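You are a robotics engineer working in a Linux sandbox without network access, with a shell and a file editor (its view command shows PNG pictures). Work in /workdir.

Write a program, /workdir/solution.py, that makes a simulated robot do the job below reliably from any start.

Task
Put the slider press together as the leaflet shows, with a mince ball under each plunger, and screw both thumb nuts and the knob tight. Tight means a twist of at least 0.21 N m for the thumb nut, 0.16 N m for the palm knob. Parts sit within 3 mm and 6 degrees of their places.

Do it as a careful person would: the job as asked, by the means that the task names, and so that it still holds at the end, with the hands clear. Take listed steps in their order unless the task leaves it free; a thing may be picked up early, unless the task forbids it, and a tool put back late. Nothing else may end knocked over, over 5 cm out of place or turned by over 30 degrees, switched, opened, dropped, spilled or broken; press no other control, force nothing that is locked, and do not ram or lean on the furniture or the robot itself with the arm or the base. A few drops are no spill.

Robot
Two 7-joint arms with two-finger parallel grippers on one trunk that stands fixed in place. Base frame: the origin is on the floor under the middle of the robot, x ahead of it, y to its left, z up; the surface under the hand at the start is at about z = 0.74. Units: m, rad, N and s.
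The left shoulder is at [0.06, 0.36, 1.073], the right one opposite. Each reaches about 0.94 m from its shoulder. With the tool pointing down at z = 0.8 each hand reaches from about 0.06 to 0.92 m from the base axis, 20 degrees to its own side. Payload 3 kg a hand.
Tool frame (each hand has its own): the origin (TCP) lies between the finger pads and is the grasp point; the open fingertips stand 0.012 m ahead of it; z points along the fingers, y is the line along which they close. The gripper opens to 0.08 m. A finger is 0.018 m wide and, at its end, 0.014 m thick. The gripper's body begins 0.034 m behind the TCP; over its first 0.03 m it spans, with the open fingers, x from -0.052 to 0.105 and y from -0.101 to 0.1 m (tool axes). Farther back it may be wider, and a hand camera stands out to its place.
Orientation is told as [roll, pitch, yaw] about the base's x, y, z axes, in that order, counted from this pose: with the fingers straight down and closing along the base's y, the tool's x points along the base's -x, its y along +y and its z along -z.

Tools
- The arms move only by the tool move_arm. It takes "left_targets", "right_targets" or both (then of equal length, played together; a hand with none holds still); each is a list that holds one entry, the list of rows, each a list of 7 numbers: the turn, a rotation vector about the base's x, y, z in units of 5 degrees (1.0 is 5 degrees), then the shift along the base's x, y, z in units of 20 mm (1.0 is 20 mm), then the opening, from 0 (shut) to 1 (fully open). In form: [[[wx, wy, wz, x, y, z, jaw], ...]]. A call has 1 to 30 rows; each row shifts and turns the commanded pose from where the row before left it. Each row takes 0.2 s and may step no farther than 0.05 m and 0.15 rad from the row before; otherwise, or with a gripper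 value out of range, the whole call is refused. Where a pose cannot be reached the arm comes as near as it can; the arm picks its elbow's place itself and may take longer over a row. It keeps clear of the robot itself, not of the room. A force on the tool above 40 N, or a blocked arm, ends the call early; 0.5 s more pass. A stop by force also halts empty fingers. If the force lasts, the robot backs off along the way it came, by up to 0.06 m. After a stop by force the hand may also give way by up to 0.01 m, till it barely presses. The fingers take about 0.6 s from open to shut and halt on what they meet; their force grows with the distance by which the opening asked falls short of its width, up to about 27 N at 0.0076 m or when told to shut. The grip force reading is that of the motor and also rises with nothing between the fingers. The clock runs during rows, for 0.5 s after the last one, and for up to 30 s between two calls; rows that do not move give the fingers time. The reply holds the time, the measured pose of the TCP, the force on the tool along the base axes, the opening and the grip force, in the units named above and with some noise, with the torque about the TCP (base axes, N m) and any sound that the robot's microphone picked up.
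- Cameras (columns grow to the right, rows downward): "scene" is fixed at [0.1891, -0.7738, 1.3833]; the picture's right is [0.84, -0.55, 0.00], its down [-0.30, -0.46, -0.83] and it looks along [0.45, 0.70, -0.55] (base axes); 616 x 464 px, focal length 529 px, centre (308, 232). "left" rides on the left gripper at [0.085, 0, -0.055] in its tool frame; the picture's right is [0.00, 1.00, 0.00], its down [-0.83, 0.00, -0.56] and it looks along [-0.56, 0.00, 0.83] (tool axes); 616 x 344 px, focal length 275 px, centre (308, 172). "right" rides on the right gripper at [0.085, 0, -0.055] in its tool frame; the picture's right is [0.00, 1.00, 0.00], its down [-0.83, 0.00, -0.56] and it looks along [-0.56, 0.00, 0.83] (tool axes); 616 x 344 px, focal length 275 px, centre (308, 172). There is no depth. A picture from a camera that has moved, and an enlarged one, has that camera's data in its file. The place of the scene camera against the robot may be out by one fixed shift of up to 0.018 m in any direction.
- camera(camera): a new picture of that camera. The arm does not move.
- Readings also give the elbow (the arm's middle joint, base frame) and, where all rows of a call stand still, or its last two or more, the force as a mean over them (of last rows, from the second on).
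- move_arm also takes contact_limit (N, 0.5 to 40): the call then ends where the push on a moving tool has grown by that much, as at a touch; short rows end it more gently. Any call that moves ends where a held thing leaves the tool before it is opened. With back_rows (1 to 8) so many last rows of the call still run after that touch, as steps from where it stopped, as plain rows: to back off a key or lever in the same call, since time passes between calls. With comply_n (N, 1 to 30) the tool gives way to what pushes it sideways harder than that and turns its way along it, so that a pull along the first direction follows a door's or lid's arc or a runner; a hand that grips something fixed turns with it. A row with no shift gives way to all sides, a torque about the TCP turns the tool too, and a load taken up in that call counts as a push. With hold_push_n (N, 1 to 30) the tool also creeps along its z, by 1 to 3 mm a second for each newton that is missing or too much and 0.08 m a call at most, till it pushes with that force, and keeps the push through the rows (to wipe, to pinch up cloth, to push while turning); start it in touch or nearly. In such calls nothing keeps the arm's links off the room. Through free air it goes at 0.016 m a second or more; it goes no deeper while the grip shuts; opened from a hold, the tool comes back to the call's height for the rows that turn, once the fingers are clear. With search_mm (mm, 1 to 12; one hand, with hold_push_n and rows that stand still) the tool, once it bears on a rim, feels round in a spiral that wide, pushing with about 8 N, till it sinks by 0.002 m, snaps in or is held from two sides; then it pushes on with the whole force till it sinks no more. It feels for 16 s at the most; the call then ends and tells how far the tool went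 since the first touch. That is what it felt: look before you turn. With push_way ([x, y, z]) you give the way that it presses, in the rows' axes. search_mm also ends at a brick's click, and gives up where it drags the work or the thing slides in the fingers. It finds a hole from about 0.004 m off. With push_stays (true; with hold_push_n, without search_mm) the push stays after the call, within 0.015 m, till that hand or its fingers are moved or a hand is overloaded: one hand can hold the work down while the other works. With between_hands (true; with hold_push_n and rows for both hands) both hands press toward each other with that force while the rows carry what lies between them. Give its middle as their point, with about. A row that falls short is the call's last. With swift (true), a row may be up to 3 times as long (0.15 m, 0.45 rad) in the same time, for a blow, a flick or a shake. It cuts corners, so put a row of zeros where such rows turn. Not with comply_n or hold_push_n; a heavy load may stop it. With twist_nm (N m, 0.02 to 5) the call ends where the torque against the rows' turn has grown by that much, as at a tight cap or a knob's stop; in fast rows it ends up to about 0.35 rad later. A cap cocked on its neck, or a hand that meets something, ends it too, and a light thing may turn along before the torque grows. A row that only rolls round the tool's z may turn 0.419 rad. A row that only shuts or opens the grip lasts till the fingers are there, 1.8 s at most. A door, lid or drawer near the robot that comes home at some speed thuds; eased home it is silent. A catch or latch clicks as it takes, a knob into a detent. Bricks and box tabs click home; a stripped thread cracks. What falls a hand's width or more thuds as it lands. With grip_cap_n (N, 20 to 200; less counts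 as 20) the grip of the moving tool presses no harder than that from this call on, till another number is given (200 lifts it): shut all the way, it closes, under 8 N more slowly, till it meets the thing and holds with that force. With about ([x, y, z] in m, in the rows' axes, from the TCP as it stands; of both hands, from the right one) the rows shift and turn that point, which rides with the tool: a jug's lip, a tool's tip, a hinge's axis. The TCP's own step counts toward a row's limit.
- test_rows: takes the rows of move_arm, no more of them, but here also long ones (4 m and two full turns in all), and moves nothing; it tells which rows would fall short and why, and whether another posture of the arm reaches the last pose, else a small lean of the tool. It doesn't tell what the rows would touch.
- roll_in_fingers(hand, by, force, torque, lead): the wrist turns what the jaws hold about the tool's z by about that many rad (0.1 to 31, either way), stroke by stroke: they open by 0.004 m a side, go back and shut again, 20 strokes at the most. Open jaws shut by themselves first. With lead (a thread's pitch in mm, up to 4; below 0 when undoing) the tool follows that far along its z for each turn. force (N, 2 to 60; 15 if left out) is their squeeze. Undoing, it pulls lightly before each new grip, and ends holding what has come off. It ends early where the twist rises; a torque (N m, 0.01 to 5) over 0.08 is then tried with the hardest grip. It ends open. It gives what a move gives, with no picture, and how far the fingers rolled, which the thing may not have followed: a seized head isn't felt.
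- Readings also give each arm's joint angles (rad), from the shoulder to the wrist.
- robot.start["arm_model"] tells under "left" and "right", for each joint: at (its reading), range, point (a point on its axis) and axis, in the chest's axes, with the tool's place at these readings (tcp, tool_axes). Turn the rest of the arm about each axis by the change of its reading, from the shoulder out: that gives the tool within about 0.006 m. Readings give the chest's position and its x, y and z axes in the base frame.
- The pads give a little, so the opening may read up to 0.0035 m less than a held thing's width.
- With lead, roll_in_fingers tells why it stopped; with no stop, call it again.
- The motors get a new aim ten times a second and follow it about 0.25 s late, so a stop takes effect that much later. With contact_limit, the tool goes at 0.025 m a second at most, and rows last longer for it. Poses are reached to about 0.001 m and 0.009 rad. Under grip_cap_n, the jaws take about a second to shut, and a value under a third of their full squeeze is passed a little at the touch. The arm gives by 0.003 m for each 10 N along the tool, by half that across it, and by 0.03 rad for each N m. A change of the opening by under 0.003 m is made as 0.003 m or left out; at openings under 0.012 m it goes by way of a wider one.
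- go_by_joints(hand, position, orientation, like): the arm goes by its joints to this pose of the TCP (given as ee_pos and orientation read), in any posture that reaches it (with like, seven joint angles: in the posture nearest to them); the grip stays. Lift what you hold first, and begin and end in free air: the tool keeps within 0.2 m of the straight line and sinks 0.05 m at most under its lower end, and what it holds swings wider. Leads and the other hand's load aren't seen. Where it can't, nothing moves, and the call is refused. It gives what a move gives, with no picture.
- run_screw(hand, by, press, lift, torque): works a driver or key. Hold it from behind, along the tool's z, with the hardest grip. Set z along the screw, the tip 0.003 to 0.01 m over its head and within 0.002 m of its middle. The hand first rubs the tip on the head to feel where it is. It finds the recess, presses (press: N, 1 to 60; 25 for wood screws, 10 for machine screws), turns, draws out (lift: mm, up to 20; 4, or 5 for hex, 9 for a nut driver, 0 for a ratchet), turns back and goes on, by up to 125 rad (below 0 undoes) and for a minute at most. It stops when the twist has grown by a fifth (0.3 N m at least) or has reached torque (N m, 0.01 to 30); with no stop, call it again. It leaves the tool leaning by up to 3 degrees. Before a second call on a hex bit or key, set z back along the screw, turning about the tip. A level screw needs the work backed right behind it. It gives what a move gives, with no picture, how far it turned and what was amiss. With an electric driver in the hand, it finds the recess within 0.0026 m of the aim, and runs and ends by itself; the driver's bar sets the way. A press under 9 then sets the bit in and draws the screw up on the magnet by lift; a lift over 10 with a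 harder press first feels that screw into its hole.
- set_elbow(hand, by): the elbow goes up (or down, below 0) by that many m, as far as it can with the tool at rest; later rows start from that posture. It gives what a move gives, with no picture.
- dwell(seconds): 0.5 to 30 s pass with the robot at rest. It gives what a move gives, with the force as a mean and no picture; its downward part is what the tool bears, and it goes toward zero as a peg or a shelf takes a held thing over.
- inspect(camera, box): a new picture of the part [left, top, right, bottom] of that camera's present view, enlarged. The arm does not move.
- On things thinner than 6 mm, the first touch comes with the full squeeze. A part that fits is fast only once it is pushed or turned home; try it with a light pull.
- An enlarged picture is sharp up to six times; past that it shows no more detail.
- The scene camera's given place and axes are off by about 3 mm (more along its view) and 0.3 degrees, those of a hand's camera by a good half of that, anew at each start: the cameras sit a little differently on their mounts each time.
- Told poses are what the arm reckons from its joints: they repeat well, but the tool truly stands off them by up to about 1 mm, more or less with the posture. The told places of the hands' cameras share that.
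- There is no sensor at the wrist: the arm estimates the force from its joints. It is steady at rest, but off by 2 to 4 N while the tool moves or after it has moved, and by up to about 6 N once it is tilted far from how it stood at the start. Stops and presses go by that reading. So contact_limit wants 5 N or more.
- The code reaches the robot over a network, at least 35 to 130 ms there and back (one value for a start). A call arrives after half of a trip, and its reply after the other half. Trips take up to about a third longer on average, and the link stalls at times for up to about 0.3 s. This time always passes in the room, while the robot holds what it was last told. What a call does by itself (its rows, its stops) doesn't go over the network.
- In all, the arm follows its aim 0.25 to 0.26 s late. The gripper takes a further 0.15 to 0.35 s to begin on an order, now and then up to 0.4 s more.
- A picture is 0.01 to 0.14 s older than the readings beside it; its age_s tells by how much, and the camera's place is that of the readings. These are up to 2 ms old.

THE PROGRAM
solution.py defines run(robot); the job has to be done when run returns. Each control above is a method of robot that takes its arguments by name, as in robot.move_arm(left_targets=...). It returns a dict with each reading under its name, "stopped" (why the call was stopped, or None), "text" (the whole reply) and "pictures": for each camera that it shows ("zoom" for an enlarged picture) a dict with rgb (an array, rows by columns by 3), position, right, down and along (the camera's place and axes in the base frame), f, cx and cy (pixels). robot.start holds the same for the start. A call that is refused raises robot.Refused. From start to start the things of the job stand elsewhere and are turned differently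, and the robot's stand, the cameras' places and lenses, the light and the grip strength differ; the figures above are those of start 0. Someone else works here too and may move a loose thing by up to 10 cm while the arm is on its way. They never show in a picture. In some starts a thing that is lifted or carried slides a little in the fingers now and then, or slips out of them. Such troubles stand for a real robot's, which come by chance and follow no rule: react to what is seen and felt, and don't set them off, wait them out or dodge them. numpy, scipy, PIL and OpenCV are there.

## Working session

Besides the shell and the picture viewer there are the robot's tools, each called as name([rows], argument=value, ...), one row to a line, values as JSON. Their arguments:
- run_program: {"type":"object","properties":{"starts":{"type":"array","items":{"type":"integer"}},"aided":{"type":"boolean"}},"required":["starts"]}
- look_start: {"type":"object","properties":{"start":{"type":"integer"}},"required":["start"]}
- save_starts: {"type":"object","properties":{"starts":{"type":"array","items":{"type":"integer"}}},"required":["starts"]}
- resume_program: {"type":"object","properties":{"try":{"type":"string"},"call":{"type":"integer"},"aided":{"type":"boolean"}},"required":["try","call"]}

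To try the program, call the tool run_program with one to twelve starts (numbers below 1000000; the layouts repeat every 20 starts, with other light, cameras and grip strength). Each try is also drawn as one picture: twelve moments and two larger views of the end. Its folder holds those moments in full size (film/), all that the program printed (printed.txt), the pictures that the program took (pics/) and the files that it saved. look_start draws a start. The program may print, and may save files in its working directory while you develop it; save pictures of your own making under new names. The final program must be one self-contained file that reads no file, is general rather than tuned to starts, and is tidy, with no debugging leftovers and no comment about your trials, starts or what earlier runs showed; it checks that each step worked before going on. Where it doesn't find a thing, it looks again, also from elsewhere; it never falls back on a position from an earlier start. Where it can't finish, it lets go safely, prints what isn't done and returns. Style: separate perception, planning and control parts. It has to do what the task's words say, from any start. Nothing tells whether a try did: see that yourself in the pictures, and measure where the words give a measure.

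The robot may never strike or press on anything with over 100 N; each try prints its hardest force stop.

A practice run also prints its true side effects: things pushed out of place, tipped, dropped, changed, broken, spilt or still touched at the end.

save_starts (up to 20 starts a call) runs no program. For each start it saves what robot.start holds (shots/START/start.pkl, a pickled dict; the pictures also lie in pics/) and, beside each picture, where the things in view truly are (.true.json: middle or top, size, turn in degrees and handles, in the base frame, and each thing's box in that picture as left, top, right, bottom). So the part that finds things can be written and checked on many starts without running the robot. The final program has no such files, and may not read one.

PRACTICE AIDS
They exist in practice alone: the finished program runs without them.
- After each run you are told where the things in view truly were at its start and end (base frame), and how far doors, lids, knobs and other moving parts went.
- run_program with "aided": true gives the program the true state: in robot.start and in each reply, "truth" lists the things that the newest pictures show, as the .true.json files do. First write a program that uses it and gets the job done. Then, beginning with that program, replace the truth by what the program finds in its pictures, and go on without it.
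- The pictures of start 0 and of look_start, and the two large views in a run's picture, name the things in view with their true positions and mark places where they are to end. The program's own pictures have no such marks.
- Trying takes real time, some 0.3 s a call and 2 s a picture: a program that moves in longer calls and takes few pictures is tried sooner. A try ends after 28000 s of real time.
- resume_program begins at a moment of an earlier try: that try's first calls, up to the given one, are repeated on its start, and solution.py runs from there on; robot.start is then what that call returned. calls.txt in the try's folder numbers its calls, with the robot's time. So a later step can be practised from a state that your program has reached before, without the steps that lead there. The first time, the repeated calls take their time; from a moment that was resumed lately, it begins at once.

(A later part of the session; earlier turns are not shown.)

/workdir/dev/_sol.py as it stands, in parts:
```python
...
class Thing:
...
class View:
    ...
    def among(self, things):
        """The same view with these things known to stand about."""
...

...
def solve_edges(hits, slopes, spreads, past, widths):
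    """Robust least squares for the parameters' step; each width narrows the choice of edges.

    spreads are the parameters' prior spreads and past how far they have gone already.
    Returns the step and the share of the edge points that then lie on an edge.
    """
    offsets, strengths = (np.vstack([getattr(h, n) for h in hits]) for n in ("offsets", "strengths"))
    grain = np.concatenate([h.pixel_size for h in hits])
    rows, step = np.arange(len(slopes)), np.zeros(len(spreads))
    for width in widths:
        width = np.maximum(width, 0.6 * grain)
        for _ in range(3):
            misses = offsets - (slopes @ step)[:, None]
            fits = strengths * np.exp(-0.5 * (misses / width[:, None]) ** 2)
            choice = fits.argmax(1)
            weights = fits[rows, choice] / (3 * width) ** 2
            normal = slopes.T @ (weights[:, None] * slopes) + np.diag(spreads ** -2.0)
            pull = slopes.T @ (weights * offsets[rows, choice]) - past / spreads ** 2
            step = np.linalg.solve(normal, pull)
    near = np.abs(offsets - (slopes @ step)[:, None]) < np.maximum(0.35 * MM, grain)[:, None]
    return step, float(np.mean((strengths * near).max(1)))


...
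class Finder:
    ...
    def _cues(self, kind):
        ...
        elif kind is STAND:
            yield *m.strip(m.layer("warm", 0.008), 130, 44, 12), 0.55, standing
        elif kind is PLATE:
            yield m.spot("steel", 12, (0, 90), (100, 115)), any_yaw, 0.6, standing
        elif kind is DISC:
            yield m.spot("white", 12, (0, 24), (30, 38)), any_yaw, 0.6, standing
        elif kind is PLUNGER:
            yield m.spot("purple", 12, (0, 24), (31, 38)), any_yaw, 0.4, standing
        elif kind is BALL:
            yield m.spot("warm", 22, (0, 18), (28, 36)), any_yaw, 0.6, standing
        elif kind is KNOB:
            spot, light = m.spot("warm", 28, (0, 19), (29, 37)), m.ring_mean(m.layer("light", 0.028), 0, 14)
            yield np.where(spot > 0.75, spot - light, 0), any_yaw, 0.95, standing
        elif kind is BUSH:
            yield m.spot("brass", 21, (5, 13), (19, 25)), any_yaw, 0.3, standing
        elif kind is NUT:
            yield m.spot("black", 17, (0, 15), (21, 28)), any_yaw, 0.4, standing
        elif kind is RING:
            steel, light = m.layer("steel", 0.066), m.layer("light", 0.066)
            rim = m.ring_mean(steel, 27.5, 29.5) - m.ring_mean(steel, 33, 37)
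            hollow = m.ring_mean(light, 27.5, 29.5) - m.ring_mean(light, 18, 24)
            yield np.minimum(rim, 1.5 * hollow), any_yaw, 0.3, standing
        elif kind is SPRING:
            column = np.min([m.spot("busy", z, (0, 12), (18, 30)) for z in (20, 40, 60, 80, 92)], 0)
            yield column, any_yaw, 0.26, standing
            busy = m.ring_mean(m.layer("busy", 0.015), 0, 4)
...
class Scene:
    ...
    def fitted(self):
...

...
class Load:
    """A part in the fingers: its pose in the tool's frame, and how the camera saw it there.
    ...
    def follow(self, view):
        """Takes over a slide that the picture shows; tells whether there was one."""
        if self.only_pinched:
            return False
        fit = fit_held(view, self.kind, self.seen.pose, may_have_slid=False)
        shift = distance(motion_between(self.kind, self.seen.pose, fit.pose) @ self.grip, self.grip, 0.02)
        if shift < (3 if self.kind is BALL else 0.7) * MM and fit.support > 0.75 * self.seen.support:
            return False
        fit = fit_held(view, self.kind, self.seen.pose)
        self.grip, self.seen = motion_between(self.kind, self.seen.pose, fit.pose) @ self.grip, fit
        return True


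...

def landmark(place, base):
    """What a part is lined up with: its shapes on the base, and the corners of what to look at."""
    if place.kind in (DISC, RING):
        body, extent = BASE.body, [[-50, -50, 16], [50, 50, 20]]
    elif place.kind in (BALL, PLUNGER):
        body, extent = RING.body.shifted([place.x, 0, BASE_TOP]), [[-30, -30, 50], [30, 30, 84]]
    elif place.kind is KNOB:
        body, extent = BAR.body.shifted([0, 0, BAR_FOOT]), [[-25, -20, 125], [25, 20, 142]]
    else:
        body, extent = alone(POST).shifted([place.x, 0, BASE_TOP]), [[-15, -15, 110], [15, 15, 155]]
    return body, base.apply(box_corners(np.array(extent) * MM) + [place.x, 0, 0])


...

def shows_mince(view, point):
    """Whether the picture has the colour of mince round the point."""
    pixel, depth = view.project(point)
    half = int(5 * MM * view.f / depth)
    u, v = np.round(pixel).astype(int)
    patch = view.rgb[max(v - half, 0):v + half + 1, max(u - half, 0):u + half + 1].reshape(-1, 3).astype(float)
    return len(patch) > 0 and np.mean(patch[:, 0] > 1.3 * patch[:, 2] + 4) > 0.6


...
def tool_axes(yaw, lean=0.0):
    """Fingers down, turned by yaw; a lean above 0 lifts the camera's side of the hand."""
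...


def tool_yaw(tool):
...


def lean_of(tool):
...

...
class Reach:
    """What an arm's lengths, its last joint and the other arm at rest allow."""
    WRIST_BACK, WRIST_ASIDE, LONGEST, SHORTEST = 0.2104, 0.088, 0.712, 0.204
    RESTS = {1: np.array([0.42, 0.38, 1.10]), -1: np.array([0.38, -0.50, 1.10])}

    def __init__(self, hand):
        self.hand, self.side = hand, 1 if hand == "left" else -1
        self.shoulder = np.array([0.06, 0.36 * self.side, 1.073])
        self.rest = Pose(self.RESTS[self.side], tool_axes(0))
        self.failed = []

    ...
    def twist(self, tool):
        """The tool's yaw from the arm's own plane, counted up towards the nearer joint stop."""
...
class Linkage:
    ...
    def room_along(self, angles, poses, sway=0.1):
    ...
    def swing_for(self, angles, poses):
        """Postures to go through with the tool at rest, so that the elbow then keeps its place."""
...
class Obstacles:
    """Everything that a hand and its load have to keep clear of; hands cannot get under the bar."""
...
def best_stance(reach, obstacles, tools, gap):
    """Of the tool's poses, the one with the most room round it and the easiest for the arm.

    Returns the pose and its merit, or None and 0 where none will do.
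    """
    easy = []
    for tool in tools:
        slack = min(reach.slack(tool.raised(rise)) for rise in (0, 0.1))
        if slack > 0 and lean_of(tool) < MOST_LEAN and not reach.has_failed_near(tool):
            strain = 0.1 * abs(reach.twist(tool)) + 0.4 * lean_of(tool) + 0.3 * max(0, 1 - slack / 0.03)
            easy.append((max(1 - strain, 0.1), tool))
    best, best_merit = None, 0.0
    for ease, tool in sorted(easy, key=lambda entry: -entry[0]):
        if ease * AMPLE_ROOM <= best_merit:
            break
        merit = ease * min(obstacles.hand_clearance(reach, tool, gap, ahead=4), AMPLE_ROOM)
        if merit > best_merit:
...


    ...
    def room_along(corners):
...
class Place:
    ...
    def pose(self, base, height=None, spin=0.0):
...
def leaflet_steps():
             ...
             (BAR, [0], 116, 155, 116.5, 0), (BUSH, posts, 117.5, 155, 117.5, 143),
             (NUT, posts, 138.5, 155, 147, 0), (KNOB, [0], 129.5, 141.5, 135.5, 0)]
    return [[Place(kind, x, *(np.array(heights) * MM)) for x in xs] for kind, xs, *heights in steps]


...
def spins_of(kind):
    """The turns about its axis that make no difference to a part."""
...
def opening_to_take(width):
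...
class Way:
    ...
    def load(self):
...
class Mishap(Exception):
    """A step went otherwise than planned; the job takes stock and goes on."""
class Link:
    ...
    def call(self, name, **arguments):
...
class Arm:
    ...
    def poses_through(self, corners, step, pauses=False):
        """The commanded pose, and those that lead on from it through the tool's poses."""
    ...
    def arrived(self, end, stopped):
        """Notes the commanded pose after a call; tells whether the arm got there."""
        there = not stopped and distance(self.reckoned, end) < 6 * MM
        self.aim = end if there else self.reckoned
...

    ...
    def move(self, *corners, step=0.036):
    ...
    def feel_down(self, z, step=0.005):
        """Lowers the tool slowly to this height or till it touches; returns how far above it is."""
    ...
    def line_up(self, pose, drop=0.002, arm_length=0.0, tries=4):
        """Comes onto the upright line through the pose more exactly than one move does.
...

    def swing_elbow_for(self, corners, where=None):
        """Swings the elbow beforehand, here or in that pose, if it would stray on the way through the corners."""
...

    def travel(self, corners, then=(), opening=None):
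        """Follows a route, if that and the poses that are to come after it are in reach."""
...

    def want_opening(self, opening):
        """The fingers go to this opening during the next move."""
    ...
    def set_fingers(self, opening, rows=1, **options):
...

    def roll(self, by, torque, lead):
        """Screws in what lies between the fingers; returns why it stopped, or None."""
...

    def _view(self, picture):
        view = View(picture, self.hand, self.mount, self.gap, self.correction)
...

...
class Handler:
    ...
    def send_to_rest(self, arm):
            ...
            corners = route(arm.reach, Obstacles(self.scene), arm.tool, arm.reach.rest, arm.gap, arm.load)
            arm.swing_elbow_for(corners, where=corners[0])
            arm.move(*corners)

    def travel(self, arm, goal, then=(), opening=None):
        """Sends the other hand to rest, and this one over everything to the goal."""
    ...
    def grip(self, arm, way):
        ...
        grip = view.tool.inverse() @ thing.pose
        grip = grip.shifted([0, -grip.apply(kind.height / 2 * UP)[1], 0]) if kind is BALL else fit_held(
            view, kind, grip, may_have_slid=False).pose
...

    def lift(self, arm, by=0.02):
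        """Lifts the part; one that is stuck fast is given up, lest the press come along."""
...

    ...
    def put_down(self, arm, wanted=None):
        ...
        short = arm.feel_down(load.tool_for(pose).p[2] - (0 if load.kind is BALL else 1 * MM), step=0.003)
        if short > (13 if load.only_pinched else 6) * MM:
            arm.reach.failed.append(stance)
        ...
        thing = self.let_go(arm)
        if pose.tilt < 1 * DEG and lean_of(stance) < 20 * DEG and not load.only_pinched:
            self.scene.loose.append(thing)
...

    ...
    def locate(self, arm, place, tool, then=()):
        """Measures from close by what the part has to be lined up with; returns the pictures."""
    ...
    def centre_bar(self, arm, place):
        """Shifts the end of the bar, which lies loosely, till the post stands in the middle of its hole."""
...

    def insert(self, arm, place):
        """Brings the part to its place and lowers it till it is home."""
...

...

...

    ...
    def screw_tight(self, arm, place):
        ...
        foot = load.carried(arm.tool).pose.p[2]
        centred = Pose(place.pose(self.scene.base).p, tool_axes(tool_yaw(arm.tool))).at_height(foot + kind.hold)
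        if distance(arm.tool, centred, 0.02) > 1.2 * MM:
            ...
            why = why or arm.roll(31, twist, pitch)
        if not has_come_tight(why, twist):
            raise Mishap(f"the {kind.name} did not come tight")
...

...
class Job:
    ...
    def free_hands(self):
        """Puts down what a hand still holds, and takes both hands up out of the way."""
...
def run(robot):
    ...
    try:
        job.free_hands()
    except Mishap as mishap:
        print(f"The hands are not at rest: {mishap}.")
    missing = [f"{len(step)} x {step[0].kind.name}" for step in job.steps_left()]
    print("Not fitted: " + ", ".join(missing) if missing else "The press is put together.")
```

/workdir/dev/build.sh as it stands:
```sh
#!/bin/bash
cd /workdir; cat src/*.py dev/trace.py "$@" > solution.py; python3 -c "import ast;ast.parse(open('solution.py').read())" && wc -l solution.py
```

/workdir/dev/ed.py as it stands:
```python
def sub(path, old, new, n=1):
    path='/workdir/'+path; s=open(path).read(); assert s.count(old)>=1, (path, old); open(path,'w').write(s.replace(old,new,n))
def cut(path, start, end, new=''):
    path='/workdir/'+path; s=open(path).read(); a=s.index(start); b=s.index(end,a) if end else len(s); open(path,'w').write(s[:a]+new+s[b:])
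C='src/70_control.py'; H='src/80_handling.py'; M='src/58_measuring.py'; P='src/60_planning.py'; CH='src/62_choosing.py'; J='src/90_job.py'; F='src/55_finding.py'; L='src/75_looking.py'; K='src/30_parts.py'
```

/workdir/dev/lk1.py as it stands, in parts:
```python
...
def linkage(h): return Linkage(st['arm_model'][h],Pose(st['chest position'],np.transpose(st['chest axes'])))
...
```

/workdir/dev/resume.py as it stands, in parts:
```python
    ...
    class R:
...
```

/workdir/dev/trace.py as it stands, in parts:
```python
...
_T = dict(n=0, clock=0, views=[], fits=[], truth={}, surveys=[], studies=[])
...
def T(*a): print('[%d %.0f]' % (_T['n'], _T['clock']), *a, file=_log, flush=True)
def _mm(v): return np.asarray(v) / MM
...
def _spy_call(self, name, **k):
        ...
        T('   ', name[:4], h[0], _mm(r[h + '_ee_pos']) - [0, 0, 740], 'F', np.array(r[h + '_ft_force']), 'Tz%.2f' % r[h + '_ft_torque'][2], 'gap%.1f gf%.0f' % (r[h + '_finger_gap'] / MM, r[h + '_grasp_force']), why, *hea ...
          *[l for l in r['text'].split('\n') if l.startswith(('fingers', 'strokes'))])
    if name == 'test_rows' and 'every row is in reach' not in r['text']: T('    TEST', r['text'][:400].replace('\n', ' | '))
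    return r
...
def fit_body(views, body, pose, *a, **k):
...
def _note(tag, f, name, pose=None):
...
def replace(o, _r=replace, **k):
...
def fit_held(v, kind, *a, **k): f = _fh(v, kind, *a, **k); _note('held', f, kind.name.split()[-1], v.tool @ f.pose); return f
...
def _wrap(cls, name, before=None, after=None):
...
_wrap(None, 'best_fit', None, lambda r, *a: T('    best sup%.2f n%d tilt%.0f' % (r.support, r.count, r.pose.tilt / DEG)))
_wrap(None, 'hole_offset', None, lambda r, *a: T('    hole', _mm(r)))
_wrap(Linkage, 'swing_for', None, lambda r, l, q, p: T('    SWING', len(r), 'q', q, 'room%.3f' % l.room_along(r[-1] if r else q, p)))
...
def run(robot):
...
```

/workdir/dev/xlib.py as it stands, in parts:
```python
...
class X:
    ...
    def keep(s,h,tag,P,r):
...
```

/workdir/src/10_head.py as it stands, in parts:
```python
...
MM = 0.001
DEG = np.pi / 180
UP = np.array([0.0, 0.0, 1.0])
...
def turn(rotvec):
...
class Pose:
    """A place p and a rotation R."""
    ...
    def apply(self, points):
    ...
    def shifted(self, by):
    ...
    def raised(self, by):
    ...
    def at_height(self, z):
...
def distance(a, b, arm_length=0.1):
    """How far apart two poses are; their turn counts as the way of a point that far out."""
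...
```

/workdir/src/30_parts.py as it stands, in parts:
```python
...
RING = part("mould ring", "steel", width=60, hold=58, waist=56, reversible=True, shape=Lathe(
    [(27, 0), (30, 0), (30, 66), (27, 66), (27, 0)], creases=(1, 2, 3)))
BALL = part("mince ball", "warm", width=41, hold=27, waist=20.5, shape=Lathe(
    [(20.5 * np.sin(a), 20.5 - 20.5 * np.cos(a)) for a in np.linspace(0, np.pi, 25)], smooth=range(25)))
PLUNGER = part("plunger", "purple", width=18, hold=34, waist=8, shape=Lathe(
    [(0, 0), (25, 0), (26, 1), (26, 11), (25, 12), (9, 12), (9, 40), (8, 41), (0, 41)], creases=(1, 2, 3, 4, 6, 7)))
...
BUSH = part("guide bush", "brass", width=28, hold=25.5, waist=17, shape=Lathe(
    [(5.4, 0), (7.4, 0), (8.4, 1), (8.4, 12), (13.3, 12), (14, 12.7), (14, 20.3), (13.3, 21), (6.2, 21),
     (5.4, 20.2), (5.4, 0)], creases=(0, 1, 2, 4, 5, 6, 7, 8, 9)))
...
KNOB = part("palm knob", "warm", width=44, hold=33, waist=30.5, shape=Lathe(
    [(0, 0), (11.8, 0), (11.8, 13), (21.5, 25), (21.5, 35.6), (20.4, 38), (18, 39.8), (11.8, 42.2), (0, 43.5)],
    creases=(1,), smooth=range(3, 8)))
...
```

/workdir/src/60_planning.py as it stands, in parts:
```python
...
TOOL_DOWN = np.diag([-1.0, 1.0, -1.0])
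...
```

```bash
cd /workdir; cat dev/mkr.py dev/resume.py; python3 - <<'E'
import sys; sys.path.insert(0,'dev')
from ed import *
sub(CH,'(KNOB, [0], 129.5, 141.5, 135.5, 0)','(KNOB, [0], 129.5, 141.5, 137, 0)')
sub(P,'0.2104, 0.088, 0.712, 0.204','0.2104, 0.088, 0.712, 0.22')
sub(P,'for rise in (0, 0.1))','for rise in (0, 0.05, 0.1))')
sub(C,'distance(self.reckoned, end) < 6 * MM','distance(self.reckoned, end) < 12 * MM')
cut(C,'    def swing_elbow_for','    def travel','''    def take_posture(self, angles, pose):
        """Goes by the joints to the pose, as they reckon it, in about this posture; tells whether it could."""
        orientation = Rotation.from_matrix(pose.R @ TOOL_DOWN).as_euler("xyz")
        try:
            self.link.call("go_by_joints", hand=self.hand, position=pose.p.tolist(),
                           orientation=orientation.tolist(), like=list(map(float, angles)))
        except Mishap:
            return False
        self.aim = self.reckoned
        return True

    def swing_elbow_for(self, corners, where=None):
        """Swings the elbow beforehand, here or in that pose, if it would stray on the way through the corners."""
        if self.linkage.room_along(self.angles, self.poses_through(corners, 0.04)) < 0:
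            if where:
                self.run([where], 0.036)
            aim = self.aim
            for posture in self.linkage.swing_for(self.angles, self.poses_through(corners, 0.04)):
                if not self.take_posture(posture, aim):
                    break

    def untangle(self):
        """Takes the hand straight up, and from there to rest in the arm's first posture."""
        self.run([self.tool.at_height(self.reach.rest.p[2])], 0.02)
        if not self.take_posture(self.linkage.zero, self.reach.rest):
            raise Mishap(f"the {self.hand} arm cannot get to rest")

''')
cut(C,'    def roll(self','    def _view','''    def roll(self, over, torque, lead):
        """Turns the open fingers back over the point, then screws what lies between them in by half a turn.

        That keeps the wrist off its stops. Returns why the turn was stopped, or None.
        """
        back = self.reach.side * ((60 if self.reach.side > 0 else -120) * DEG - self.reach.twist(self.tool))
        self.move(Pose(over, tool_axes(tool_yaw(self.tool) + back)).at_height(self.tool.p[2]), step=0.04)
        reply = self.link.call("roll_in_fingers", hand=self.hand, by=np.pi, force=15, torque=torque, lead=lead)
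        self.aim = self.reckoned
        self.want_opening(self.gap)
        return reply.get("stopped")

''')
sub(H,'''            arm.swing_elbow_for(corners, where=corners[0])
            arm.move(*corners)
''','''            arm.swing_elbow_for(corners, where=corners[0])
            if not arm.run(corners, 0.036):
                arm.untangle()
''')
cut(H,'        centred = Pose(','        if not has_come_tight','''        axis = place.pose(self.scene.base).p
        arm.set_fingers(opening_to_take(kind.width))
        arm.move(Pose(axis, tool_axes(tool_yaw(arm.tool))).at_height(foot + kind.hold), step=0.01)
        why = None
        for _ in range(24):
            why = why or arm.roll(axis, twist, pitch)
''')
# slides
sub(M,'''        fit = fit_held(view, self.kind, self.seen.pose)
''','''        fit = find_held(view, self.kind, self.seen.pose)
''')
sub(M,'''def landmark(''','''def find_held(view, kind, grip):
    """The same for a part that may have slid far along the fingers, or turned between them."""
    best = fit_held(view, kind, grip)
    for drop, pitch in product(np.arange(-6, 20, 6) * MM, np.array([0, -12, 12]) * DEG):
        fit = fit_held(view, kind, Pose(R=turn([0, pitch, 0])) @ grip.shifted(-drop * view.tool.R[2]))
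        if fit.support > best.support + 0.03 and fit.count > 0.7 * best.count:
            best = fit
    return best


def landmark(''')
cut(H,'        grip = grip.shifted([0, -grip','    def lift','''        if kind is BALL:
            grip = grip.shifted([0, -grip.apply(kind.height / 2 * UP)[1], 0])
        else:
            fit = fit_held(view, kind, grip, may_have_slid=False)
            if fit.support < 0.55 and (other := find_held(view, kind, grip)).support > fit.support + 0.12:
                fit = other
            grip = fit.pose
        arm.load = Load(kind, grip, arm.gap, fit_held(view, kind, grip, may_have_slid=False))

''')
sub(H,'if short > (13 if load.only_pinched else 6) * MM:','if short > 0.02:')
sub(H,'if pose.tilt < 1 * DEG and lean_of(stance) < 20 * DEG and not load.only_pinched:','if pose.tilt < 1 * DEG and lean_of(stance) < 20 * DEG and short < 4 * MM and not load.only_pinched:')
sub(J,'''    try:
        job.free_hands()
    except Mishap as mishap:
        print(f"The hands are not at rest: {mishap}.")
''','''    for _ in range(3):
        try:
            job.free_hands()
            break
        except Mishap as mishap:
            print(f"The hands are not at rest: {mishap}.")
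''')
# ball
sub(M,'''def shows_mince''','''def ball_offset(views, scene, place):
    """How far the ball lies from the middle of its ring, level, in the base frame."""
    ball = Thing(BALL, place.pose(scene.base))
    around = [thing for thing in scene.fitted() if thing.kind is RING]
    fit = fit_body([view.among(around) for view in views], BALL.body, ball.pose, reach=7 * MM)
    return (fit.pose.p - ball.pose.p) * (fit.support > 0.25)


def shows_mince''')
sub(H,'''    def insert(self''','''    def centre_ball(self, arm, place):
        """Rolls the ball under the fingertips to the middle of its ring, lest the plunger tip over on it."""
        scene = self.scene
        under = next(other for other in scene.done if other.kind is BALL and other.x == place.x)
        tools = [scene.base @ Pose([place.x, 0, place.foot + 0.012], tool_axes(spin)) for spin in spins_of(BALL)]
        tool, _ = best_stance(arm.reach, Obstacles(replace(scene, done=[p for p in scene.done if p is not under])), tools, 0)
        for _ in range(3 if tool else 0):
            arm.want_opening(0)
            aside = ball_offset(self.locate(arm, place, tool.raised(0.05).shifted(-0.045 * tool.R[:, 0])), scene, under)
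            if np.linalg.norm(aside) < 1.8 * MM:
                return
            over = Pose(place.pose(scene.base).p + aside, tool.R).at_height(tool.p[2])
            self.travel(arm, over.raised(0.035), then=[over])
            arm.line_up(over.raised(0.016), tries=2)
            if arm.feel_down(over.p[2] - 3 * MM, step=0.003) > 8 * MM:
                raise Mishap("the fingers met something above the mince ball")
            arm.move(arm.tool.shifted(-2 * aside).raised(-0.7 * MM), step=0.003)
            arm.move(arm.tool.raised(0.035), step=0.015)

    def insert(self''')
sub(H,'''        elif kind is BUSH:
            self.centre_bar(arm, place)
''','''        elif kind is BUSH:
            self.centre_bar(arm, place)
        elif kind is PLUNGER:
            self.centre_ball(arm, place)
''')
sub('dev/trace.py',"_wrap(None, 'hole_offset'","""def _rel():
    b = [t for t in _T['truth'] if t['name'] == 'mince ball']; r = [t for t in _T['truth'] if t['name'] == 'mould ring']
    return [(_mm(np.subtract(x['centre'], y['centre']))[:2].round().tolist(), y['centre'][1]) for x in b for y in r if np.linalg.norm(np.subtract(x['centre'], y['centre'])) < .02]
_bo = ball_offset
def ball_offset(views, scene, place):
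    g = globals(); old = g['fit_body']; keep = []
    g['fit_body'] = lambda *a, **k: keep.append(old(*a, **k)) or keep[-1]
    r = _bo(views, scene, place); g['fit_body'] = old; _note('off', keep[0], 'ball')
    T('    ballOff', _mm(r), 'y%.3f' % place.pose(scene.base).p[1], _rel()); return r
_fi = find_held
def find_held(v, kind, grip):
    _T['on'] = False; f = _fi(v, kind, grip); _T['on'] = True; _note('found', f, kind.name.split()[-1], v.tool @ f.pose); T('    moved', _mm(f.pose.p - grip.p)); return f
_wrap(Arm, 'untangle', lambda a: T('    UNTANGLE', a.hand, a.angles))
_wrap(None, 'hole_offset'""")
sub('dev/trace.py',"*[l for l in r['text'].split('\\n') if l.startswith(('fingers', 'strokes'))])","*[l for l in r['text'].split('\\n') if l.startswith(('fingers', 'strokes'))], *(['q', np.array(r[h + '_joint angles'])] if name[0] == 'r' else []))")
E
sed -n 1,107p src/10_head.py | grep -n "class Pose" -A50 | head -60
```

```text
# python3 dev/mkr.py RUN:START DONE  -> dev/r.py for the resume harness
from fits import *
D=loadfits(sys.argv[1]); out={}
for v in D['views']+[v for s in D['surveys'] for v in s['views']]:
    out.setdefault(v['hand'],(Pose(*v['tool']),Pose(*v['cam'])))
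b=D['surveys'][0]['base']
open('/workdir/dev/r.py','w').write(f"DONE, BASE0 = {sys.argv[2]}, ({b[0][0]}, {b[0][1]}, {Pose(*b).yaw/DEG})\nCAMS = "+repr({h:((t.inverse()@c).p.tolist(),(t.inverse()@c).R.tolist()) for h,(t,c) in out.items()})+"\n")

# ---- dev: resume harness; DONE = number of places filled, BASE0 = (x, y, yaw deg) ----
_job_init = Job.__init__
def _resume_init(self, robot):
    st = robot.dwell(seconds=0.5); pics = {h: robot.camera(camera=h)['pictures'][h] for h in HANDS}
    class R:
        start = {**st, 'pictures': pics, 'arm_model': pickle.load(open('/workdir/shots/0/start.pkl', 'rb'))['arm_model'] if False else ARM_MODEL}
        Refused = robot.Refused
        def __getattr__(s, n): return getattr(robot, n)
    _job_init(self, R())
    self.done += [p for s in self.steps for p in s][:DONE]
    for arm in self.arms:
        arm.correction, arm.calibrated = arm.mount.inverse() @ Pose(*CAMS[arm.hand]), True
        arm.want_opening(arm.gap); arm.move(arm.tool.at_height(max(arm.tool.p[2], 0.98)))
    global find_press
    _f0 = find_press
    def find_press(finder, earlier, done): return _f0(finder, earlier or Scene(None, upright(*BASE0[:2], TABLE_Z, BASE0[2] * DEG), [], [], []), done)
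Job.__init__ = _resume_init
ARM_MODEL = {'left': {'at': [0.11292, -0.18675, 0.09058, 2.4288, 0.02164, 0.89919, 0.18937], 'range': [[-2.86234, 2.86234], [-1.72788, 1.72788], [-2.86234, 2.86234], [0.10472, 3.03687], [-2.86234, 2.86234], [-0.57596, 3.12414], [-3.64774, 2.07694]], 'point': [[0.06, 0.36, 0.0], [0.06, 0.36, 0.0], [0.0017, 0.3666, 0.3105], [0.0811, 0.3501, 0.3258], [0.4264, 0.2824, 0.1513], [0.4264, 0.2824, 0.1513], [0.5128, 0.2659, 0.0443]], 'axis': [[0.0, 0.0, -1.0], [0.1127, 0.9936, 0.0], [0.1845, -0.0209, -0.9826], [0.2005, 0.9795, 0.0168], [-0.7688, 0.1467, 0.6225], [0.1873, 0.9823, -0.0002], [0.0004, 0.0001, 1.0]], 'slides': [False, False, False, False, False, False, False], 'tcp': [0.5128, 0.2659, -0.0557], 'tool_axes': [[-1.0, -0.001, 0.0004], [-0.001, 1.0, -0.0001], [-0.0004, -0.0001, -1.0]]}, 'right': {'at': [0.19652, 0.0857, 0.09285, 2.01324, -0.00908, 1.04336, 0.29374], 'range': [[-2.86234, 2.86234], [-1.72788, 1.72788], [-2.86234, 2.86234], [0.10472, 3.03687], [-2.86234, 2.86234], [-0.57596, 3.12414], [-3.64774, 2.07694]], 'point': [[0.06, -0.36, 0.0], [0.06, -0.36, 0.0], [0.0865, -0.3547, 0.3148], [0.1653, -0.3312, 0.3078], [0.5228, -0.2239, 0.1857], [0.5228, -0.2239, 0.1857], [0.607, -0.1984, 0.0787]], 'axis': [[0.0, 0.0, 1.0], [-0.1953, 0.9807, 0.0], [0.0839, 0.0167, 0.9963], [-0.2851, 0.9585, 0.0079], [0.827, 0.2501, -0.5036], [-0.2895, 0.9572, 0.0], [-0.0003, -0.0001, -1.0]], 'slides': [False, False, False, False, False, False, False], 'tcp': [0.607, -0.1984, -0.0213], 'tool_axes': [[-1.0, 0.0001, 0.0003], [0.0001, 1.0, -0.0001], [-0.0003, -0.0001, -1.0]]}}
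56:class Pose:
57-    """A place p and a rotation R."""
58-
59-    def __init__(self, p=(0.0, 0.0, 0.0), R=None):
60-        self.p = np.array(p, float)
61-        self.R = np.eye(3) if R is None else np.array(R, float)
62-
63-    def __matmul__(self, other):
64-        return Pose(self.p + self.R @ other.p, self.R @ other.R)
65-
66-    def inverse(self):
67-        return Pose(-self.R.T @ self.p, self.R.T)
68-
69-    def apply(self, points):
70-        return np.asarray(points, float) @ self.R.T + self.p
71-
72-    def local(self, points):
73-        return (np.asarray(points, float) - self.p) @ self.R
74-
75-    def shifted(self, by):
76-        return Pose(self.p + by, self.R)
77-
78-    def raised(self, by):
79-        return self.shifted(by * UP)
80-
81-    def at_height(self, z):
82-        return Pose([self.p[0], self.p[1], z], self.R)
83-
84-    def twisted(self, twist):
85-        """Shifted by twist[:3] and turned about its own origin by twist[3:], in outer axes."""
86-        return Pose(self.p + twist[:3], turn(twist[3:]) @ self.R)
87-
88-    @property
89-    def axis(self):
90-        return self.R[:, 2]
91-
92-    @property
93-    def yaw(self):
94-        return np.arctan2(self.R[1, 0], self.R[0, 0])
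95-
96-    @property
97-    def tilt(self):
98-        return np.arccos(np.clip(self.R[2, 2], -1, 1))
99-
100-
101-def upright(x, y, z, yaw=0.0):
102-    return Pose([x, y, z], turn(yaw * UP))
103-
104-
105-def distance(a, b, arm_length=0.1):
106-    """How far apart two poses are; their turn counts as the way of a point that far out."""
```

```bash
cd /workdir; ls; wc -l src/*.py; cat dev/build.sh; ls runs | tail -15
```

```text
dev
pics
runs
shots
solution.py
src
start0
v
   107 src/10_head.py
   222 src/20_shapes.py
   128 src/30_parts.py
   239 src/40_edges.py
   133 src/50_survey.py
   158 src/55_finding.py
   160 src/58_measuring.py
    99 src/59_strays.py
   294 src/60_planning.py
   349 src/62_choosing.py
   239 src/70_control.py
    63 src/75_looking.py
   334 src/80_handling.py
    94 src/90_job.py
  2619 total
#!/bin/bash
cd /workdir; cat src/*.py dev/trace.py "$@" > solution.py; python3 -c "import ast;ast.parse(open('solution.py').read())" && wc -l solution.py
031_start11
031_start14
031_start19
031_start8
032_start44
032_start45
032_start49
032_start50
032_start54
032_start55
032_start56
032_start57
032_start58
032_start59
033_start58
```

```bash
cd /workdir; cat src/80_handling.py
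```

```text
# ======================================================================================
# Control: taking a part, putting it down and fitting it
# ======================================================================================

def has_come_tight(why, twist):
    """Whether a roll stopped at this twist, or at nearly as much where the fingers can give no more."""
    slipped_at = re.search(r"too hard.* at about ([\d.]+) N m", str(why))
    return "torque asked for" in str(why) or bool(slipped_at and float(slipped_at[1]) > 0.75 * twist)


class Handler:
    """Handles parts with one hand at a time, and keeps the scene up to date with that."""

    def __init__(self, arms, scene):
        self.arms, self.scene = arms, scene

    def planner(self):
        return Planner(self.scene, [arm.reach for arm in self.arms])

    def send_to_rest(self, arm):
        if distance(arm.tool, arm.reach.rest) > 0.02:
            corners = route(arm.reach, Obstacles(self.scene), arm.tool, arm.reach.rest, arm.gap, arm.load)
            arm.swing_elbow_for(corners, where=corners[0])
            if not arm.run(corners, 0.036):
                arm.untangle()

    def travel(self, arm, goal, then=(), opening=None):
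        """Sends the other hand to rest, and this one over everything to the goal."""
        for other in self.arms:
            if other is not arm:
                self.send_to_rest(other)
        gap = max(arm.gap, opening or 0)
        arm.travel(route(arm.reach, Obstacles(self.scene), arm.tool, goal, gap, arm.load), then, opening)

    def look_from(self, arm, spots, *clouds, then=(), opening=None, margin=0.012):
        """Close pictures of the clouds from the tool's poses, lifted as far as they need be."""
        obstacles, gap = Obstacles(self.scene), opening or arm.gap

        def is_clear(tool):
            room = arm.load and obstacles.load_clearance(arm.load.carried(tool))
            return min(obstacles.hand_clearance(arm.reach, tool, gap), 1 if room is None else room) > 0.008

        spots = [spot for spot in spots if arm.reach.slack(spot) > 0] or spots[:1]
        rise = next((rise for rise in np.arange(0, 0.16, 0.01)
                     if len(spots) == 1 or all(is_clear(spot.raised(rise)) for spot in spots)), 0.16)
        self.travel(arm, spots[0].raised(rise), then, opening)
        views = []
        for spot in spots:
            if views:
                arm.move(spot.raised(rise), step=0.025)
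            views += [arm.close_up(points, margin) for points in clouds]
        return [view.behind(arm.load.carried(view.tool)) if arm.load else view for view in views]

    def study(self, guess):
        """Looks from three sides at a part whose pose is in doubt; the scene gets what is really there."""
        scene = self.scene
        scene.loose = scene.without(guess).loose + [guess]
        arm, (spots, _) = max(((arm, viewpoints(scene, arm.reach, arm.mount, guess)) for arm in self.arms),
                              key=lambda option: option[1][1])
        if spots and distance(arm.tool, spots[-1]) < distance(arm.tool, spots[0]):
            spots.reverse()
        views, size = [], np.ptp(guess.kind.body.cloud, axis=0).max() / 2 + 0.02
        try:
            for spot in spots:
                self.travel(arm, spot, opening=FULL_OPENING)
                views.append(arm.close_up(guess.middle + size * np.vstack([np.eye(3), -np.eye(3)])))
        finally:
            scene.loose = scene.without(guess).loose
        if thing := identify(views, scene, guess):
            scene.loose.append(thing)
        return thing

    def refit(self, thing, views, grasp, reach, spins=1):
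        """Measures a thing anew; returns the grasp moved along with it."""
        around = self.scene.neighbours(thing)
        lift = (0.2 if thing.kind is BALL else 1.2) * MM
        fit = fit_part([view.among(around) for view in views], thing, reach, lift, spins)
        if fit.support < (0.25 if thing.kind is BALL else 0.4):
            self.scene.loose = self.scene.without(thing).loose
            raise Mishap(f"the {thing.kind.name} is not where it was")
        motion, thing.pose = motion_between(thing.kind, thing.pose, fit.pose), fit.pose
        return motion @ grasp

    def arm_for(self, way):
        return self.arms[HANDS.index(way.reach.hand)]

    def take(self, way):
        """Closes the fingers on the thing."""
        arm, thing, kind = self.arm_for(way), way.thing, way.thing.kind
        thing.pose = way.pose
        top = max(thing.cloud()[:, 2].max(), way.grasp.p[2])
        hover = way.grasp.at_height(top + 0.05)
        spots = either_side(hover, 0.03) if kind is SPRING else [hover]
        views = self.look_from(arm, spots, thing.cloud(), then=[way.grasp], opening=way.opening, margin=0.015)
        grasp = self.refit(thing, views, way.grasp, 8 * MM, spins=12)
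        arm.move(grasp.at_height(arm.tool.p[2]), grasp.at_height(top + 0.02), step=0.02)
        if arm.feel_down(grasp.p[2]) > 3 * MM:
            arm.reach.failed.append(grasp)
            raise Mishap(f"the hand met something beside the {kind.name}")
        grasp = self.refit(thing, views + [arm.close_up(thing.cloud())], grasp, 4 * MM)
        if distance(arm.tool, grasp, 0.02) > 1.3 * MM:
            arm.line_up(grasp, drop=0, tries=1)
        self.scene.loose = self.scene.without(thing).loose
        self.grip(arm, way)

    def grip(self, arm, way):
        thing, kind, only_pinched = way.thing, way.thing.kind, way.load.only_pinched
        arm.shut_fingers(gently=kind is BALL)
        least = min(8 * MM, way.width / 2) if only_pinched else way.width - (8 if kind is BALL else 4.5) * MM
        if not least < arm.gap < way.width + 3 * MM or arm.reading("grasp_force") < 3:
            raise Mishap(f"the fingers did not close on the {kind.name}")
        if only_pinched:
            arm.load = Load(kind, arm.tool.inverse() @ thing.pose, arm.gap, up=thing.pose.R[2])
            return
        view = arm.close_up(thing.cloud())
        grip = view.tool.inverse() @ thing.pose
        if kind is BALL:
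            grip = grip.shifted([0, -grip.apply(kind.height / 2 * UP)[1], 0])
        else:
            fit = fit_held(view, kind, grip, may_have_slid=False)
            if fit.support < 0.55 and (other := find_held(view, kind, grip)).support > fit.support + 0.12:
                fit = other
            grip = fit.pose
        arm.load = Load(kind, grip, arm.gap, fit_held(view, kind, grip, may_have_slid=False))

    def lift(self, arm, by=0.02):
        """Lifts the part; one that is stuck fast is given up, lest the press come along."""
        if not arm.run([arm.tool.raised(by)], 0.005, contact_limit=12):
            kind, arm.load = arm.load.kind, None
            raise Mishap(f"the {kind.name} did not come up with the hand")

    def watch_load(self, arm):
        """Checks that the part is still in the fingers, and follows it where it has slid."""
        load = arm.load
        for _ in range(3):
            if not arm.holds_load():
                raise Mishap(f"the {load.kind.name} slipped out of the fingers")
            if not load.follow(arm.close_up(load.carried(arm.tool).cloud(), margin=0.01)):
                return

    def let_go(self, arm):
        """Opens the fingers and lifts them off the part; returns the part as it was left."""
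        load, arm.load = arm.load, None
        thing = load.carried(arm.tool)
        arm.set_fingers(opening_to_leave(load.gap))
        arm.move(arm.tool.at_height(max(thing.cloud()[:, 2].max(), arm.tool.p[2]) + 0.035), step=0.015)
        return thing

    def put_down(self, arm, wanted=None):
        """Leaves the part on the table, on the wanted spot if it can."""
        load = arm.load
        plan = self.planner().putting_down(arm.reach, load, arm.tool, wanted)
        if not plan:
            raise Mishap(f"there is no room to put the {load.kind.name} down")
        spot, stance = plan
        pose = stance @ load.grip
        self.travel(arm, stance.raised(0.025), then=[stance])
        self.watch_load(arm)
        arm.move(load.tool_for(pose.raised(0.015)), step=0.01)
        short = arm.feel_down(load.tool_for(pose).p[2] - (0 if load.kind is BALL else 1 * MM), step=0.003)
        if short > 0.02:
            arm.reach.failed.append(stance)
            raise Mishap(f"something is in the way of the {load.kind.name}")
        thing = self.let_go(arm)
        if pose.tilt < 1 * DEG and lean_of(stance) < 20 * DEG and short < 4 * MM and not load.only_pinched:
            self.scene.loose.append(thing)
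            self.refit(thing, [arm.close_up(thing.cloud(), margin=0.015)], stance, 8 * MM, spins=12)
        elif not self.study(spot.holding(load.kind)):
            raise Mishap(f"the {load.kind.name} did not stay where it was put")

    def park(self, way, spot):
        self.take(way)
        self.lift(self.arm_for(way))
        self.put_down(self.arm_for(way), spot)

    def locate(self, arm, place, tool, then=()):
        """Measures from close by what the part has to be lined up with; returns the pictures."""
        scene, wide = self.scene, place.mouth < 0.1
        body, extent = landmark(place, scene.base)
        spots = [tool.raised(0.04), tool] if wide else either_side(tool, 0.035)
        own = {BALL: RING, PLUNGER: RING, KNOB: BAR}.get(place.kind)
        around = [thing for thing in scene.fitted()
                  if thing.kind is not own or np.linalg.norm((thing.pose.p - place.pose(scene.base).p)[:2]) > 0.02]
        views = self.look_from(arm, spots, extent, then=then, margin=0.008)
        fit = fit_landmark([view.among(around) for view in views], body, scene.base)
        if fit.support < 0.35:
            raise Mishap(f"the place for the {place.kind.name} is not where it was")
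        scene.base = fit.pose
        return views

    def locate_posts(self, arm):
        """Measures the base by the tops of both posts."""
        scene = self.scene
        across = scene.base.yaw + np.pi / 2
        middle = Pose(scene.base.apply((BASE.height + 0.075) * UP), tool_axes(wrap(across, np.pi)))
        tops = [scene.base.apply(box_corners(np.array([[x - 0.02, -0.02, 0.125], [x + 0.02, 0.02, BASE.height]])))
                for x in (-POST_X, POST_X)]
        views = self.look_from(arm, either_side(middle, 0.05), *tops, margin=0.004)
        fit = fit_landmark([view.among(scene.fitted()) for view in views], POSTS, scene.base)
        if fit.support < 0.35:
            raise Mishap("the posts are not where they were")
        scene.base = fit.pose

    def centre_bar(self, arm, place):
        """Shifts the end of the bar, which lies loosely, till the post stands in the middle of its hole."""
        scene, opening = self.scene, opening_to_take(BAR.width)
        for _ in range(3):
            tools = [scene.base @ Pose([place.x, 0, BAR_FOOT + BAR.hold], tool_axes(yaw)) for yaw in (0, np.pi)]
            tools = [tool for tool in tools if arm.reach.slack(tool) > 0 and not arm.reach.has_failed_near(tool)]
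            if not tools:
                return
            tool = scene.base.inverse() @ min(tools, key=lambda tool: abs(arm.reach.twist(tool)))
            arm.want_opening(opening)
            views = self.locate(arm, place, (scene.base @ tool).raised(0.06), then=[scene.base @ tool])
            along, across = hole_offset(views, scene.base, place)
            if max(abs(along), abs(across)) < 1.2 * MM:
                return
            tool = scene.base @ tool
            arm.move(tool.at_height(arm.tool.p[2]), step=0.02)
            arm.line_up(tool.shifted(along * scene.base.R[:, 0]).raised(0.004))
            if arm.feel_down(tool.p[2]) > 3 * MM:
                raise Mishap("the hand met something beside the press bar")
            arm.shut_fingers()
            if abs(along) > 1 * MM:
                arm.line_up(tool, drop=0, tries=2)
            arm.set_fingers(opening)

    def centre_ball(self, arm, place):
        """Rolls the ball under the fingertips to the middle of its ring, lest the plunger tip over on it."""
        scene = self.scene
        under = next(other for other in scene.done if other.kind is BALL and other.x == place.x)
        tools = [scene.base @ Pose([place.x, 0, place.foot + 0.012], tool_axes(spin)) for spin in spins_of(BALL)]
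        tool, _ = best_stance(arm.reach, Obstacles(replace(scene, done=[p for p in scene.done if p is not under])), tools, 0)
        for _ in range(3 if tool else 0):
            arm.want_opening(0)
            aside = ball_offset(self.locate(arm, place, tool.raised(0.05).shifted(-0.045 * tool.R[:, 0])), scene, under)
            if np.linalg.norm(aside) < 1.8 * MM:
                return
            over = Pose(place.pose(scene.base).p + aside, tool.R).at_height(tool.p[2])
            self.travel(arm, over.raised(0.035), then=[over])
            arm.line_up(over.raised(0.016), tries=2)
            if arm.feel_down(over.p[2] - 3 * MM, step=0.003) > 8 * MM:
                raise Mishap("the fingers met something above the mince ball")
            arm.move(arm.tool.shifted(-2 * aside).raised(-0.7 * MM), step=0.003)
            arm.move(arm.tool.raised(0.035), step=0.015)

    def insert(self, arm, place):
        """Brings the part to its place and lowers it till it is home."""
        scene, load, kind = self.scene, arm.load, place.kind
        stance, _ = self.planner().stance(arm.reach, load, place.pose(scene.base, place.release_height(load.grip)))
        if stance is None:
            raise Mishap(f"there is no room to fit the {kind.name}")
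        spin = (scene.base.inverse() @ stance @ load.grip).yaw

        def tool_at(height, nudge=(0, 0)):
            return load.tool_for(place.pose(scene.base, height, spin).shifted([*nudge, 0]))

        for attempt, nudge in enumerate(np.array([(0, 0), (0, 0), (1, 0), (-1, 0), (0, 1), (0, -1)]) * 1.2 * MM):
            if kind is BAR:
                self.travel(arm, tool_at(place.mouth + 0.017), then=[stance])
            elif attempt < 2:
                self.locate(arm, place, tool_at(place.mouth + 0.022), then=[stance])
            self.watch_load(arm)
            arm.line_up(tool_at(place.mouth + 0.003, nudge))
            if kind is BAR and arm.feel_down(tool_at(place.stop + 0.018).p[2]) < 2.5 * MM:
                arm.line_up(tool_at(place.stop + 0.002), arm_length=POST_X)
            short = self.lower(arm, place)
            if short < 2.5 * MM:
                return
            self.lift(arm, tool_at(place.mouth + 0.017).p[2] - arm.tool.p[2])
            if kind is BUSH and attempt and 11 * MM < short < 15 * MM:
                break
        raise Mishap(f"the {kind.name} does not go into its place")

    def lower(self, arm, place):
        """Lowers the part into its place; returns how far it stays short of it."""
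        load = arm.load
        end = load.tool_for(place.pose(self.scene.base, place.release_height(load.grip),
                                       (self.scene.base.inverse() @ arm.tool @ load.grip).yaw)).p[2]
        short = arm.feel_down(end) if arm.tool.p[2] > end else 0
        if place.kind in TWISTED_IN and short > 2.5 * MM and arm.holds_load() and lean_of(arm.tool) < 8 * DEG:
            short = arm.twist_down(end, load.carried(arm.tool).middle)
        return short

    def screw_tight(self, arm, place):
        """Turns the nut or knob that stands on its thread till it is tight, and lets go of it."""
        kind, load, arm.load = place.kind, arm.load, None
        pitch, twist = THREADS[kind]
        foot = load.carried(arm.tool).pose.p[2]
        axis = place.pose(self.scene.base).p
        arm.set_fingers(opening_to_take(kind.width))
        arm.move(Pose(axis, tool_axes(tool_yaw(arm.tool))).at_height(foot + kind.hold), step=0.01)
        why = None
        for _ in range(24):
            why = why or arm.roll(axis, twist, pitch)
        if not has_come_tight(why, twist):
            raise Mishap(f"the {kind.name} did not come tight")
        arm.move(arm.tool.at_height(foot + kind.height + 0.035), step=0.015)

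    def seated(self, arm, place, spin):
        """Whether a picture shows the part in its place."""
        scene, kind = self.scene, place.kind
        thing = Thing(kind, place.pose(scene.base, spin=spin))
        view = arm.close_up(thing.cloud(), margin=0.008).among(scene.neighbours(thing))
        if kind is BALL:
            return shows_mince(view, thing.pose.apply(kind.height * UP))
        fit = fit_part([view], thing, 5 * MM, spins=12, tilt=3 * DEG)
        return fit.support > 0.35 and place.holds(scene.base, Thing(kind, fit.pose))

    def fit(self, way, place):
        arm, kind = self.arm_for(way), place.kind
        begun = kind in THREADS and place.has_on_its_axis(self.scene.base, way.thing)
        if kind is BAR:
            self.locate_posts(arm)
        elif kind is BUSH:
            self.centre_bar(arm, place)
        elif kind is PLUNGER:
            self.centre_ball(arm, place)
        self.take(way)
        if not begun:
            self.lift(arm)
            self.insert(arm, place)
        elif self.lower(arm, place) > 2.5 * MM:
            raise Mishap(f"the {kind.name} does not go onto its thread")
        spin = (self.scene.base.inverse() @ arm.tool @ arm.load.grip).yaw
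        if kind in THREADS:
            self.screw_tight(arm, place)
        else:
            self.let_go(arm)
        if not self.seated(arm, place, spin):
            raise Mishap(f"the {kind.name} does not sit in its place")
        self.scene.done.append(place)
```

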